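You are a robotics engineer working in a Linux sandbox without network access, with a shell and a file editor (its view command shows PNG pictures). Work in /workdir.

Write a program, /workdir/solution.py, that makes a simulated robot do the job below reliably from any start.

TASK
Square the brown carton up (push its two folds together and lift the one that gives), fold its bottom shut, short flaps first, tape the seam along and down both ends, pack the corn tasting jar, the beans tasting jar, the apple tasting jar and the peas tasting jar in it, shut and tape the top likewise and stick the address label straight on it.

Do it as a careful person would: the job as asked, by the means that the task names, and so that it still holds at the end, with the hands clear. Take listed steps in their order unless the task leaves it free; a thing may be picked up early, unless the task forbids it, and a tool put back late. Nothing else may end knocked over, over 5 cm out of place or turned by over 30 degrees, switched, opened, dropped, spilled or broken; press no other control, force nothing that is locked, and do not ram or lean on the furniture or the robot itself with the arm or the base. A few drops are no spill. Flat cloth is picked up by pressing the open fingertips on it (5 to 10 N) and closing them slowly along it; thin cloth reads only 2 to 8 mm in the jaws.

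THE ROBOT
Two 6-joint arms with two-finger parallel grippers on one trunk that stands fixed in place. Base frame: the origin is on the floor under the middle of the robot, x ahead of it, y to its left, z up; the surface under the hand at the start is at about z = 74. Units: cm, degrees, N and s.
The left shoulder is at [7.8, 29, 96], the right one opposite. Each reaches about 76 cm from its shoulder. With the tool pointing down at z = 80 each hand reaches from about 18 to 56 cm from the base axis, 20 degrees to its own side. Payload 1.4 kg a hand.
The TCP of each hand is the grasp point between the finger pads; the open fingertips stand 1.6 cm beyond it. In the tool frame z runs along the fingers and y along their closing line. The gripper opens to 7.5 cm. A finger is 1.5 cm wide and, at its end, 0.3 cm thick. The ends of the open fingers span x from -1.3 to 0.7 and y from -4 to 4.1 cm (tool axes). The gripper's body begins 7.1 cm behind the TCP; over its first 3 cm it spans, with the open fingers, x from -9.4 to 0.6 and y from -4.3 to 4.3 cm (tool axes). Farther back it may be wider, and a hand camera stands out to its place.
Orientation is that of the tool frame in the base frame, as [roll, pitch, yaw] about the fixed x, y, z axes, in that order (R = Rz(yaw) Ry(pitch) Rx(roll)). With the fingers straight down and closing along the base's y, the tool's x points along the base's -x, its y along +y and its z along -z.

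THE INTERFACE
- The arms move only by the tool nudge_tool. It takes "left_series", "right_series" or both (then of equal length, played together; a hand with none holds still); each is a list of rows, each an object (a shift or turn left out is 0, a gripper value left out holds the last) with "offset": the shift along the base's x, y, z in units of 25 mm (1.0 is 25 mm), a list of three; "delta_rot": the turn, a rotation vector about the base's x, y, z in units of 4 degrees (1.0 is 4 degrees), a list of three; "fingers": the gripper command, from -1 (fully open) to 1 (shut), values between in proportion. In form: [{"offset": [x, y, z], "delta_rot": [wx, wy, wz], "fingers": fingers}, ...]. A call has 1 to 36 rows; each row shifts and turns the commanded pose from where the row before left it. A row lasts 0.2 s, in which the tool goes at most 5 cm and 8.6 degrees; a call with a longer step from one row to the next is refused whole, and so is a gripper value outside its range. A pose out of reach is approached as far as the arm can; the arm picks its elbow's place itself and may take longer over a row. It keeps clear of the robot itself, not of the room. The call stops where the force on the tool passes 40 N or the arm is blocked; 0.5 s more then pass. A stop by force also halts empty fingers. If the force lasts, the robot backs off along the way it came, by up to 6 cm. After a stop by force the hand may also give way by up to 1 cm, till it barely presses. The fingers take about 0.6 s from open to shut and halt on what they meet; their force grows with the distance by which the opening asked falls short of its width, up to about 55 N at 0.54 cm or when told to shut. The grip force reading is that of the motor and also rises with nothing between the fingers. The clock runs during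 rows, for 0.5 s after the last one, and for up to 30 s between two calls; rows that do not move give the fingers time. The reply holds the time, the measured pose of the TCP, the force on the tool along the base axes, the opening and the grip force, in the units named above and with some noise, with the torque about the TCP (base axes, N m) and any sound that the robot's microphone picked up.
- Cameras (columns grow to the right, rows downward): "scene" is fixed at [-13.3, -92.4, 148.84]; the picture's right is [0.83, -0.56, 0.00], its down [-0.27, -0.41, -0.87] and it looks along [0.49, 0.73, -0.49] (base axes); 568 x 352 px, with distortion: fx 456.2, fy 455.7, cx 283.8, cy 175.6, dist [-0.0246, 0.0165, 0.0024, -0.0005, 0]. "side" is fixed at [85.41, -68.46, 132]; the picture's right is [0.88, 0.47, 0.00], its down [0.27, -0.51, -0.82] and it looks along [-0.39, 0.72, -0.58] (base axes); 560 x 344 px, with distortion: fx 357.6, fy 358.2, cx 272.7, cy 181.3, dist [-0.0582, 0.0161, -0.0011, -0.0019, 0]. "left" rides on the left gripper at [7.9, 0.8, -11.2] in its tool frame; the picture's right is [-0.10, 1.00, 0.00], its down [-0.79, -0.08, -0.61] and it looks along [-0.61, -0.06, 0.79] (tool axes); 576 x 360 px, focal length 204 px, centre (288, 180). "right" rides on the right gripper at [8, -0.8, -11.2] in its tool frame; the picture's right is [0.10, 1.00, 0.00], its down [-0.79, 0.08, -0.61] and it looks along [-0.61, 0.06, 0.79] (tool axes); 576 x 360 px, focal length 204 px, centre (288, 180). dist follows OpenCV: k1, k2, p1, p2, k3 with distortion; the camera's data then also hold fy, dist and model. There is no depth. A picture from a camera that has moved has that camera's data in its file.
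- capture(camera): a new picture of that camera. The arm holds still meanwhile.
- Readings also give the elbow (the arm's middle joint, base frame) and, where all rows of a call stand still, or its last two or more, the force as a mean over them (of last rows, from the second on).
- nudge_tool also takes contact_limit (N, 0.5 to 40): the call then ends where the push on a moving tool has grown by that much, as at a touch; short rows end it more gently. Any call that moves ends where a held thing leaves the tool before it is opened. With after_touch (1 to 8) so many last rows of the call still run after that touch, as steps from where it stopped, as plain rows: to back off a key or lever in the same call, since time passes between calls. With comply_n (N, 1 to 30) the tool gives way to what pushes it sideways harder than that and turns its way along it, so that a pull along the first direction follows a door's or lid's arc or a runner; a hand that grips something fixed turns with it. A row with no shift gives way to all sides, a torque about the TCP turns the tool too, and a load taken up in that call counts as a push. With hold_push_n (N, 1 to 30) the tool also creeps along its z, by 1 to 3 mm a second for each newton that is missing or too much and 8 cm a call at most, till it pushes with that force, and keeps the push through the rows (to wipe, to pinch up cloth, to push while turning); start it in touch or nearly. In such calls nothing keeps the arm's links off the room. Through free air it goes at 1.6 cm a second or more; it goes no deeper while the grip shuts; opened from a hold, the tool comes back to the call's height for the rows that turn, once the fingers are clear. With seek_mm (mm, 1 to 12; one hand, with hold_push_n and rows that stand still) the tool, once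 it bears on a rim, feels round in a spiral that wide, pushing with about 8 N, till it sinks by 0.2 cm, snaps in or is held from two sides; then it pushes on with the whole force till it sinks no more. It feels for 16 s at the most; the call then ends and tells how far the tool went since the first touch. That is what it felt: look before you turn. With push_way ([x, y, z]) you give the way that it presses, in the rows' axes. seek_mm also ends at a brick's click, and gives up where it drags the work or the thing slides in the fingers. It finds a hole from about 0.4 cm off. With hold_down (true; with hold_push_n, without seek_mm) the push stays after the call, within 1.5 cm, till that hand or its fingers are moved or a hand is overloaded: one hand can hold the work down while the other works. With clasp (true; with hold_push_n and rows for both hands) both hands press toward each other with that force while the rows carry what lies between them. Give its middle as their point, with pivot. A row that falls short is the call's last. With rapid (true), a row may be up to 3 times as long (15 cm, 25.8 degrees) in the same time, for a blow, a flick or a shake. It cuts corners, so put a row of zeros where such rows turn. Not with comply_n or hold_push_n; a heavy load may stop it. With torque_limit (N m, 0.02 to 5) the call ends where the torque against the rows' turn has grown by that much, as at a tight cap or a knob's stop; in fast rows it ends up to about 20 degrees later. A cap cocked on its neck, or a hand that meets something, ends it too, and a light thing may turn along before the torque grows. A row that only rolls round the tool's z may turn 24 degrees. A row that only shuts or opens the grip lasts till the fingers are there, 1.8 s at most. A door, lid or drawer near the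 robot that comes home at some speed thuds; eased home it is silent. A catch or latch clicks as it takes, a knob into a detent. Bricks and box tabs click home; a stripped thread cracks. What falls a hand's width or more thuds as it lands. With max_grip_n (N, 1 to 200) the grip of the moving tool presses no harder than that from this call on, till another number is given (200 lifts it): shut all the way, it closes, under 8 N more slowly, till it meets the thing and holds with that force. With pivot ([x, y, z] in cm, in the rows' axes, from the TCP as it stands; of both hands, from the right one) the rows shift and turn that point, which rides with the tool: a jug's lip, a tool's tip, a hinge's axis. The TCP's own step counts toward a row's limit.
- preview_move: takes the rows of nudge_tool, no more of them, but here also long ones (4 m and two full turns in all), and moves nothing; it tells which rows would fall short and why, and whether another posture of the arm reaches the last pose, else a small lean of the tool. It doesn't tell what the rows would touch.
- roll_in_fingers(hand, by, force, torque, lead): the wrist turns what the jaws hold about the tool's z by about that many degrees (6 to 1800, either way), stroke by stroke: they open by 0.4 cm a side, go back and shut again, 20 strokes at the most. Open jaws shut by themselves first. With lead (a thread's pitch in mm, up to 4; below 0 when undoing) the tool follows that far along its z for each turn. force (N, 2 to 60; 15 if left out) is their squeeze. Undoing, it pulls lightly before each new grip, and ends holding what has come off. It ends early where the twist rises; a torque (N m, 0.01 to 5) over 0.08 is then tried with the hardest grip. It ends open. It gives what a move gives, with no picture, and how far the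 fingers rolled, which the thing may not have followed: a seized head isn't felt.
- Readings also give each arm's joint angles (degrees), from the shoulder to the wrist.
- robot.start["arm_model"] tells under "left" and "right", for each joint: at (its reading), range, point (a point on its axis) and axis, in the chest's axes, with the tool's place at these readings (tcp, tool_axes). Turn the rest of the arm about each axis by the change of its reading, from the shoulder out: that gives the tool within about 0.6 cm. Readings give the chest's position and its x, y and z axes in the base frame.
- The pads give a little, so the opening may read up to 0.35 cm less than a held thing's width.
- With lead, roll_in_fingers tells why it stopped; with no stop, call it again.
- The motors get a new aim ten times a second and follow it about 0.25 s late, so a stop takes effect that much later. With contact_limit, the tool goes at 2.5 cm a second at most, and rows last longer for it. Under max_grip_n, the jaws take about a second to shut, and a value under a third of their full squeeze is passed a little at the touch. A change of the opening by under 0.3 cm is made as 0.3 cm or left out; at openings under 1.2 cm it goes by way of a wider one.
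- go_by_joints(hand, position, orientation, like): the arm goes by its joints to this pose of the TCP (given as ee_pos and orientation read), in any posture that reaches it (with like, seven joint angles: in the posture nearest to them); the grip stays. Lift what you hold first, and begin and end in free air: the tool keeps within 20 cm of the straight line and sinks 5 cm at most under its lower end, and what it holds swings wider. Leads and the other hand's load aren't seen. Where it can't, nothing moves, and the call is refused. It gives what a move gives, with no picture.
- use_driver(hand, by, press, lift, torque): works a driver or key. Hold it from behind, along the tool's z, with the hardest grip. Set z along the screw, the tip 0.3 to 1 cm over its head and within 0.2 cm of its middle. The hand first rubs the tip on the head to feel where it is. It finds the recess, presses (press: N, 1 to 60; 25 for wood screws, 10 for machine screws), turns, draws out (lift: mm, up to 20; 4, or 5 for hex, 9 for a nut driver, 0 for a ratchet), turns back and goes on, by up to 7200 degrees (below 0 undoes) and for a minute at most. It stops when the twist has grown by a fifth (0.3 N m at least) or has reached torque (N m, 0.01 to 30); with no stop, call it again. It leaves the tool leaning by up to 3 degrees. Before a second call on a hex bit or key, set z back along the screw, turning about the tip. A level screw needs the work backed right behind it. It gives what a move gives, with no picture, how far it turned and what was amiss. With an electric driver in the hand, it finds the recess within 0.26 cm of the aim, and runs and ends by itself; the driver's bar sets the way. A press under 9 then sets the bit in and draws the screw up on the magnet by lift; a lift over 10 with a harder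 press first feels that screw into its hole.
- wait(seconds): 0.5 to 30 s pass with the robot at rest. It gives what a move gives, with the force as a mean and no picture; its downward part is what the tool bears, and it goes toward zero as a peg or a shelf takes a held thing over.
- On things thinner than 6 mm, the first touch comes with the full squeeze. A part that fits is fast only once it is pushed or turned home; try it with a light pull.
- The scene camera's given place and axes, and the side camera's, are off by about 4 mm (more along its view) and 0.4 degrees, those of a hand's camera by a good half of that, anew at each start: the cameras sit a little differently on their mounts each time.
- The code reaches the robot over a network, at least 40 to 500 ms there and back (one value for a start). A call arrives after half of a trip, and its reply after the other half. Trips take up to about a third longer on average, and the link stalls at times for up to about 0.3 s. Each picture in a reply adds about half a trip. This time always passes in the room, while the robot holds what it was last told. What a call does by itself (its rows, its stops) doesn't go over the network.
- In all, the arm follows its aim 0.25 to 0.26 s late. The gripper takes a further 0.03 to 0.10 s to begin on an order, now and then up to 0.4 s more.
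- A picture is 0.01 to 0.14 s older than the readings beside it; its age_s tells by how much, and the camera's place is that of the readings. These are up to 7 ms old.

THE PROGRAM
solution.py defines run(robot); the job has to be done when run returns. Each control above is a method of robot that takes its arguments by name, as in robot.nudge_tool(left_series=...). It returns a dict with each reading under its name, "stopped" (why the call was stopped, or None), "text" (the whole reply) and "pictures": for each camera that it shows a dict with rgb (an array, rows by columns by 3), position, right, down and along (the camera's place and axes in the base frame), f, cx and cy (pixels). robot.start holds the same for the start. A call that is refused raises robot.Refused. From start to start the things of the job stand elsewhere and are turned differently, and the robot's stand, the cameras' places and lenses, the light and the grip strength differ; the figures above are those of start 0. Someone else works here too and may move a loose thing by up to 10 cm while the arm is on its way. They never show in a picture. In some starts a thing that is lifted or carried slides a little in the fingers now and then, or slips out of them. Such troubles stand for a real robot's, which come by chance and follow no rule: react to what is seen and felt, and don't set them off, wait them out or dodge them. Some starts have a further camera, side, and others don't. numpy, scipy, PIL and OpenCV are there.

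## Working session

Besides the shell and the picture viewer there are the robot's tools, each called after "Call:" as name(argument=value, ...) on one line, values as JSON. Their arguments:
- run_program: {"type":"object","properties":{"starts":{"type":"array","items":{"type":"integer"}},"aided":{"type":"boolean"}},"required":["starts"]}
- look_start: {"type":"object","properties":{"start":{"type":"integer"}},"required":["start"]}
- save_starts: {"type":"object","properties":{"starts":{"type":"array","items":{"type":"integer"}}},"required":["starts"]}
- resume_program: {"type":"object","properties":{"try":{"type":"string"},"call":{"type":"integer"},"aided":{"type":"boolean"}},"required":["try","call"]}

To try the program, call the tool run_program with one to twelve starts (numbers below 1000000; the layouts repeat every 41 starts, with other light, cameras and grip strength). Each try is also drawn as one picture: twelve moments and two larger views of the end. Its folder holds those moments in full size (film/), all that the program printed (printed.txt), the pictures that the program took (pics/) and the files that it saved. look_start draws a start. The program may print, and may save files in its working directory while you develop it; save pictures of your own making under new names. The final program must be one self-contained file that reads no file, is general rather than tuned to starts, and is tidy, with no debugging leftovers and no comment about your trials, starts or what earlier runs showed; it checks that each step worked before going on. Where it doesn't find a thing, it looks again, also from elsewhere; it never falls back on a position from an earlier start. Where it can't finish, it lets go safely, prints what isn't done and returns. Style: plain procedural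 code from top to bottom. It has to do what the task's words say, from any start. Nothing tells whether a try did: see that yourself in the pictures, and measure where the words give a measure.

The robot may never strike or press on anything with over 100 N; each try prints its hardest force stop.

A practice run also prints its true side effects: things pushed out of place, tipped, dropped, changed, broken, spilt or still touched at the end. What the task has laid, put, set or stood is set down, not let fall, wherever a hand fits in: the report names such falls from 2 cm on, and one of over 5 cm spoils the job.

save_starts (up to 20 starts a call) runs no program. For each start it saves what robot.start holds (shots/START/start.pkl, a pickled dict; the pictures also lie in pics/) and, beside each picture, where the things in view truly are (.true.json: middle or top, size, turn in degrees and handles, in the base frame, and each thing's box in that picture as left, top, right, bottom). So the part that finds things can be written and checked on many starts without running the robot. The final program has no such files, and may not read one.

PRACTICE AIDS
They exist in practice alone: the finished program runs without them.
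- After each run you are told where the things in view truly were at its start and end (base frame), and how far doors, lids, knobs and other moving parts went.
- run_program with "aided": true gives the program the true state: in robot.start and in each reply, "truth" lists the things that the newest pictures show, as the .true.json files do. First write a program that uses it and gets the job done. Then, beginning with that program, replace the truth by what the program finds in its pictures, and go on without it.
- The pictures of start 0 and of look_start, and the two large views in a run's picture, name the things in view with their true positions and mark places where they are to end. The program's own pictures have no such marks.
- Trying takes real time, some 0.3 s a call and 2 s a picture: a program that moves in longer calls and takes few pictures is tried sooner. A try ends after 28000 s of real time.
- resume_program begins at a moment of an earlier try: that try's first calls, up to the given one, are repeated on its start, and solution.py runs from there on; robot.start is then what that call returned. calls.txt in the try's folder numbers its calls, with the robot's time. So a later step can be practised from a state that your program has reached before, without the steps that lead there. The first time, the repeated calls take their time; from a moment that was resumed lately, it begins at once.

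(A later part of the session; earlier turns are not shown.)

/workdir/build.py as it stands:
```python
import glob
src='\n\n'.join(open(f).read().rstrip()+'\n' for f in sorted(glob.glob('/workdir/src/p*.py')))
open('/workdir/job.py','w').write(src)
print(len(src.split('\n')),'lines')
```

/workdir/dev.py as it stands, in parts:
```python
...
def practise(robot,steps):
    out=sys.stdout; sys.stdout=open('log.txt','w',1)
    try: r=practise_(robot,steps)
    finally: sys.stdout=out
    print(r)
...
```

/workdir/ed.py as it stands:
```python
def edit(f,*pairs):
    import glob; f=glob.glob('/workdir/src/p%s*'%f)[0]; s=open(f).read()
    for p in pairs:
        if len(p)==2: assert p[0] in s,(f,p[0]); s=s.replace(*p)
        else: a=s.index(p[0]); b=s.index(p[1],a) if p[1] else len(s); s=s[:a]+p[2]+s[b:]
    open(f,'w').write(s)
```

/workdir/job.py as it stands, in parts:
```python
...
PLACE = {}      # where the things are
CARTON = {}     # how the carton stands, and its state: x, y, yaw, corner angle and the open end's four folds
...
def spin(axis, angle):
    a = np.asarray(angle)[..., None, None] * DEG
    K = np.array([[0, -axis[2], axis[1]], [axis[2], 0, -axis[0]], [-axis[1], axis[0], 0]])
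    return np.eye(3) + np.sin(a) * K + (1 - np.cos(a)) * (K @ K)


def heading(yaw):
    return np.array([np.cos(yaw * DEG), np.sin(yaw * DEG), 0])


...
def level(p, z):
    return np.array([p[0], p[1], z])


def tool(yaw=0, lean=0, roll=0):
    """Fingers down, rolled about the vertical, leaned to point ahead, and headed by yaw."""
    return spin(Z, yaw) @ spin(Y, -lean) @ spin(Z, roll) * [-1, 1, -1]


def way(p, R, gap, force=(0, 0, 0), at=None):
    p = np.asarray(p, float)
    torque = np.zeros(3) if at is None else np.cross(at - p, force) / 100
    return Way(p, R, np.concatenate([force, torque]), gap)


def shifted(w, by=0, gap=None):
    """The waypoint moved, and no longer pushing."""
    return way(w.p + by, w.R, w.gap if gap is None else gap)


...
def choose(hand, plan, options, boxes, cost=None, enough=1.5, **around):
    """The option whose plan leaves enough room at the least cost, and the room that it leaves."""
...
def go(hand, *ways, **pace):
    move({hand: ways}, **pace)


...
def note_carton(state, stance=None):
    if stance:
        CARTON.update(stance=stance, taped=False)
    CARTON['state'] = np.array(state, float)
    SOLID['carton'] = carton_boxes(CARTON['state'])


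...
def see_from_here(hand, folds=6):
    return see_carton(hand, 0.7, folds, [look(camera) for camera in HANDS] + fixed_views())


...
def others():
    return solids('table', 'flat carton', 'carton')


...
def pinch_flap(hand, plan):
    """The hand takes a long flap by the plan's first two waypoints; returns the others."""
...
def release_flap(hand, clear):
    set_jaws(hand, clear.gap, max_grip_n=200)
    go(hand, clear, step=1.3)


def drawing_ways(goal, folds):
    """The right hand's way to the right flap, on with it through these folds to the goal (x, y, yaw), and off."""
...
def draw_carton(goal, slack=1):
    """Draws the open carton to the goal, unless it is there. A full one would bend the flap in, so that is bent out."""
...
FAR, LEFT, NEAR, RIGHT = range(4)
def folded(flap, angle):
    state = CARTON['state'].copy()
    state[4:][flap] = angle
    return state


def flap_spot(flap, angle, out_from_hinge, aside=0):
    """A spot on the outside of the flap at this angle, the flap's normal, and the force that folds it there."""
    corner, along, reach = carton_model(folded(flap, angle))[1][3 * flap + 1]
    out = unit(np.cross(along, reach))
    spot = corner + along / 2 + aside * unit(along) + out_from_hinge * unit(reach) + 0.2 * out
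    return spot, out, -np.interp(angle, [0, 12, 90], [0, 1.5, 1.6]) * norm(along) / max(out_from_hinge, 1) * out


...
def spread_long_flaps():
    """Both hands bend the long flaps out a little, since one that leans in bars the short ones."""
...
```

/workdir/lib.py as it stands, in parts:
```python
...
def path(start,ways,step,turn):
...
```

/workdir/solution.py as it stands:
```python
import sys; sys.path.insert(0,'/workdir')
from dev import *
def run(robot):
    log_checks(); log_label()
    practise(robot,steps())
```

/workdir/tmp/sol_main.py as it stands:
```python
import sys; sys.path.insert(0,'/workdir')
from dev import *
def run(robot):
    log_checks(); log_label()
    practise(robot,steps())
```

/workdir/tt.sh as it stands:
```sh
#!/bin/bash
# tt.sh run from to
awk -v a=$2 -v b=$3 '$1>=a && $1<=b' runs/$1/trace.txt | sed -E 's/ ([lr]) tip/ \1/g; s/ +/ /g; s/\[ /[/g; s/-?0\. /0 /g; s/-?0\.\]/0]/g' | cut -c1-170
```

```bash
cd /workdir && cat runs/133_start83/log.txt; ./tt.sh 133_start83 125 150 | grep -v travel; cp tmp/sol_main.py solution.py
```

```text
see 0.44 n130 t221 est 41.4 -9.6 y-32 s82 6 -5 1 -5 | true d1.1 -0.3 0.1 r0 0 1 s80 0 0 0 -6
see 0.40 n138 t230 est 41.5 -10.0 y-33 s82 3 -1 0 -5 | true d0.8 -0.3 0.1 r0 0 1 s81 0 0 0 -6
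see 0.37 n151 t245 est 42.1 -12.0 y-37 s73 9 -2 3 -2 | true d1.4 0.4 0.1 r0 0 5 s66 0 0 6 -5
see 0.40 n156 t256 est 42.7 -11.3 y-33 s68 -1 -3 6 -5 | true d0.8 -0.3 0.1 r0 0 1 s66 0 0 6 -5
see 0.40 n161 t261 est 42.8 -11.3 y-32 s67 -2 -1 6 -5 | true d0.8 -0.3 0.1 r0 0 0 s66 0 0 6 -5
see 0.44 n185 t309 est 41.3 -10.3 y-32 s80 1 -1 8 -6 | true d0.8 -0.5 0.1 r0 0 0 s80 0 1 4 -4
see 0.43 n190 t329 est 41.2 -10.4 y-34 s83 -2 0 5 -6 | true d0.9 -0.4 0.1 r0 0 2 s80 0 1 4 -4
FAILED spread n194 RuntimeError('a long flap is not gripped') spread_long_flaps:1570 pinch_flap:1411
== failed n195 t339
end n199 t339 est 41.2 -10.4 y-34 s83 -2 0 5 -6 | true d1.9 -1.4 0.1 r0 0 2 s69 0 1 6 -4
132 pinch_flap r[36.8 -15.2 91.3] d[-0.2 -0.1 -0.1] F[0 0 1] T[0 0 0] w4.0
133 set_jaws r[37. -15.1 91.2] d[0 0 -0.1] F[1 0 1] T[0 0 0] w0.3
140 pinch_flap l[40.6 -2.1 95.5] d[0 -0.9 1.4] F[-3 2 4] T[-0.1 0 0 ] w3.0
141 set_jaws l[40.2 -1.3 94.1] d[-0.4 -0.2 0.1] F[0 0 -1] T[0 0 0] w0.0
142 pinch_flap l[36.3 1.4 97.6] d[-0.3 -0.2 0.1] F[2 -2 0] T[0 0 0] w3.0
```

```bash
cd /workdir && ./py - <<'E'
from ed import edit
edit(5,("def drawing_ways(goal, folds):","def draw_carton",'''def drawing_ways(flap, goal, folds):
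    """The right hand's way down to a long flap, on with it through these folds to the goal (x, y, yaw), and off."""
    def plan(lean):
        ways = []
        for place, fold in zip([*np.linspace(now, goal, 5), goal, goal], [CARTON['state'][4 + flap], *folds]):
            (spot, out, _), turn = flap_spot(flap, fold, 3), spin(Z, place[2] - now[2])
            R = turn @ spin(heading(now[2]), fold if flap == LEFT else -fold) @ tool(now[2], lean)
            ways.append(way(level(place, 0) + turn @ (spot - 0.2 * out - level(now, 0)), R, 0))
        before, after = (shifted(w, -7 * (w.R @ spin(Y, lean))[:, 2], 4) for w in (ways[0], ways[-1]))
        return [before, shifted(ways[0], gap=4)] + ways + [after]

    now = CARTON['state'][:3]
    return plan(*choose('right', plan, product(range(0, 46, 5)), others(), lambda lean: lean / 30)[0])


'''),("drawing_ways(goal, folds))","drawing_ways(RIGHT, goal, folds))"))
edit(6,("def spread_long_flaps():","def fold_short_flaps",'''def spread_long_flaps():
    """Bends the long flaps out a little, since one that leans in bars the short ones."""
    for flap in (LEFT, RIGHT):
        *bent, clear = pinch_flap('right', lambda: drawing_ways(flap, CARTON['state'][:3], [-19, -4]))
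        go('right', *bent, step=0.6, turn=3)
        note_carton(folded(flap, -3))
        release_flap('right', clear)
    see_from_here('right')


'''))
E
python3 build.py; cat > solution.py <<'E'
import sys; sys.path.insert(0,'/workdir')
from dev import *
def run(robot):
    practise(robot,[('peas',0),('drawn',lambda:job.draw_carton(PLACE['work'])),('spread',job.spread_long_flaps),('short',job.fold_short_flaps)])
E
```

```text
2318 lines
```

Call:
resume_program(try="129_start83", call=486, aided=true)

```text
start 83: the program ran to its end; ended at 949 s after 71 calls; force stops 0; side effects: gift left top is still touched; gift right top is still touched; picture: runs/134_start83/film.png
truly, at the start (base frame, cm): brown carton middle [35.4, -27.9, 74.2], turned -58.0 degrees; corn tasting jar middle [39.8, 20.5, 77.9], turned -171.0 degrees; brown carton inside top [32.1, -30.0, 81.1], turned -58.0 degrees; beans tasting jar middle [30.9, 19.0, 77.9], turned -171.0 degrees; apple tasting jar middle [41.2, 12.0, 77.9], turned -171.0 degrees; peas tasting jar middle [32.3, 10.5, 77.9], turned -171.0 degrees; address label middle [52.2, 4.5, 81.5], turned -99.0 degrees; tasting jar board middle [36.0, 15.5, 74.4], turned -171.0 degrees; brown carton left wall middle [34.0, -25.6, 74.8], turned to 2.0 degrees (shut 90.0, open 0.0); brown carton left top flap middle [40.4, -21.5, 74.8], turned to 0.0 degrees (shut 90.0, open 0.0); brown carton front top flap middle [42.2, -23.6, 74.2], turned to 0.0 degrees (shut 90.0, open 0.0); brown carton left bottom flap middle [27.5, -29.7, 74.8], turned to 0.0 degrees (shut 90.0, open 0.0); brown carton front bottom flap middle [28.7, -32.2, 74.2], turned to 0.0 degrees (shut 90.0, open 0.0); label feeder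 middle [55.5, 4.0, 77.7], turned -99.0 degrees; brown carton back wall middle [42.7, -39.3, 75.0], turned to 178.0 degrees (shut 90.0, open 0.0); brown carton back top flap middle [49.4, -35.0, 75.0], turned to 0.0 degrees (shut 90.0, open 0.0)
truly, at the end (base frame, cm): brown carton middle [37.5, -16.5, 78.7], turned 150.0 degrees; address label middle [52.2, 4.5, 81.5], turned -99.0 degrees; brown carton front top flap middle [37.4, -16.7, 86.7], turned to -4.1 degrees (shut 90.0, open 0.0); brown carton right top flap middle [35.5, -7.3, 82.5], turned to 96.2 degrees (shut 90.0, open 0.0); brown carton right wall middle [32.5, -5.6, 78.7], turned to 89.8 degrees (shut 90.0, open 0.0); brown carton left top flap middle [46.3, -13.5, 82.7], turned to 94.3 degrees (shut 90.0, open 0.0); brown carton front bottom flap middle [39.2, -13.5, 74.2], turned to 90.0 degrees (shut 90.0, open 0.0); brown carton back top flap middle [44.4, -4.3, 86.7], turned to -2.5 degrees (shut 90.0, open 0.0); brown carton left wall middle [49.3, -15.2, 78.7], turned to 89.8 degrees (shut 90.0, open 0.0); brown carton back wall middle [44.3, -4.4, 78.7], turned to 90.2 degrees (shut 90.0, open 0.0); tasting jar board middle [36.0, 15.5, 74.4], turned -171.0 degrees; label feeder middle [55.5, 4.0, 77.7], turned -99.0 degrees; black hose plug middle [55.5, 21.5, 75.6], turned -39.0 degrees; carton leaflet middle [77.5, -19.2, 87.3], turned -103.0 degrees; black hose plug middle [55.6, 25.3, 75.6], turned 34.0 degrees; yellow hose plug middle [55.7, 29.1, 75.6], turned -15.0 degrees
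truly, parts that move: brown carton left wall turns from 90 (shut) to 0 (open) degrees: 2 at the start, 2 to 90.1 on the way, 89.8 at the end; brown carton left top flap turns from 90 (shut) to 0 (open) degrees: 0 at the start, -0.9 to 104.2 on the way, 94.3 at the end; brown carton front top flap turns from 90 (shut) to 0 (open) degrees: 0 at the start, -4.1 to 6.6 on the way, -4.1 at the end; brown carton left bottom flap turns from 90 (shut) to 0 (open) degrees: 0 at the start, 0 to 107 on the way, 89.7 at the end; brown carton front bottom flap turns from 90 (shut) to 0 (open) degrees: 0 at the start, -8.1 to 90.4 on the way, 90 at the end; brown carton back wall turns from 90 (shut) to 0 (open) degrees: 178 at the start, 89.9 to 178 on the way, 90.2 at the end; brown carton back top flap turns from 90 (shut) to 0 (open) degrees: 0 at the start, -3.3 to 1.9 on the way, -2.5 at the end; brown carton right bottom flap turns from 90 (shut) to 0 (open) degrees: -0.2 at the start, -0.2 to 99.7 on the way, 89.7 at the end
done
```

```bash
cd /workdir && cat runs/134_start83/log.txt; cp tmp/sol_main.py solution.py
```

```text
see 0.49 n491 t840 est 44.7 -16.3 y6 s90 2 1 -8 2 | true d0.8 -0.5 0.0 r0 0 -1 s89 0 1 -4 2
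see 0.45 n501 t860 est 40.9 -10.2 y-28 s89 0 1 -7 -1 | true d0.8 -0.6 0.0 r0 0 0 s89 0 1 -4 -1
== drawn n502 t863
see 0.50 n507 t866 est 40.7 -10.4 y-28 s89 3 2 -3 1 | true d0.9 -0.4 0.0 r0 0 0 s89 0 1 -4 -1
see 0.47 n518 t882 est 40.8 -10.4 y-29 s90 3 -4 -4 -1 | true d0.9 -0.3 0.0 r0 0 1 s89 0 -2 -4 -1
see 0.46 n528 t895 est 40.8 -10.4 y-29 s90 3 -4 -3 -5 | true d0.9 -0.4 0.0 r0 0 0 s89 0 -2 -4 -4
== spread n529 t898
  NOTE 531 left: row 2 (row 2: the arm would meet the robot's body; short by 0.7 cm and 0.0 degrees)
see 0.47 n536 t905 est 40.6 -10.3 y-30 s91 -3 -5 -4 -4 | true d1.1 -0.5 0.0 r0 0 1 s89 0 -2 -4 -4
see 0.46 n545 t918 est 40.2 -10.1 y-29 s90 48 -4 -6 -3 | true d0.7 -0.3 0.0 r0 0 0 s89 48 -2 -4 -4
see 0.45 n554 t937 est 40.1 -9.9 y-29 s91 61 -2 92 -3 | true d0.8 -0.5 0.0 r0 0 0 s89 61 -2 93 -4
== short n557 t949
```

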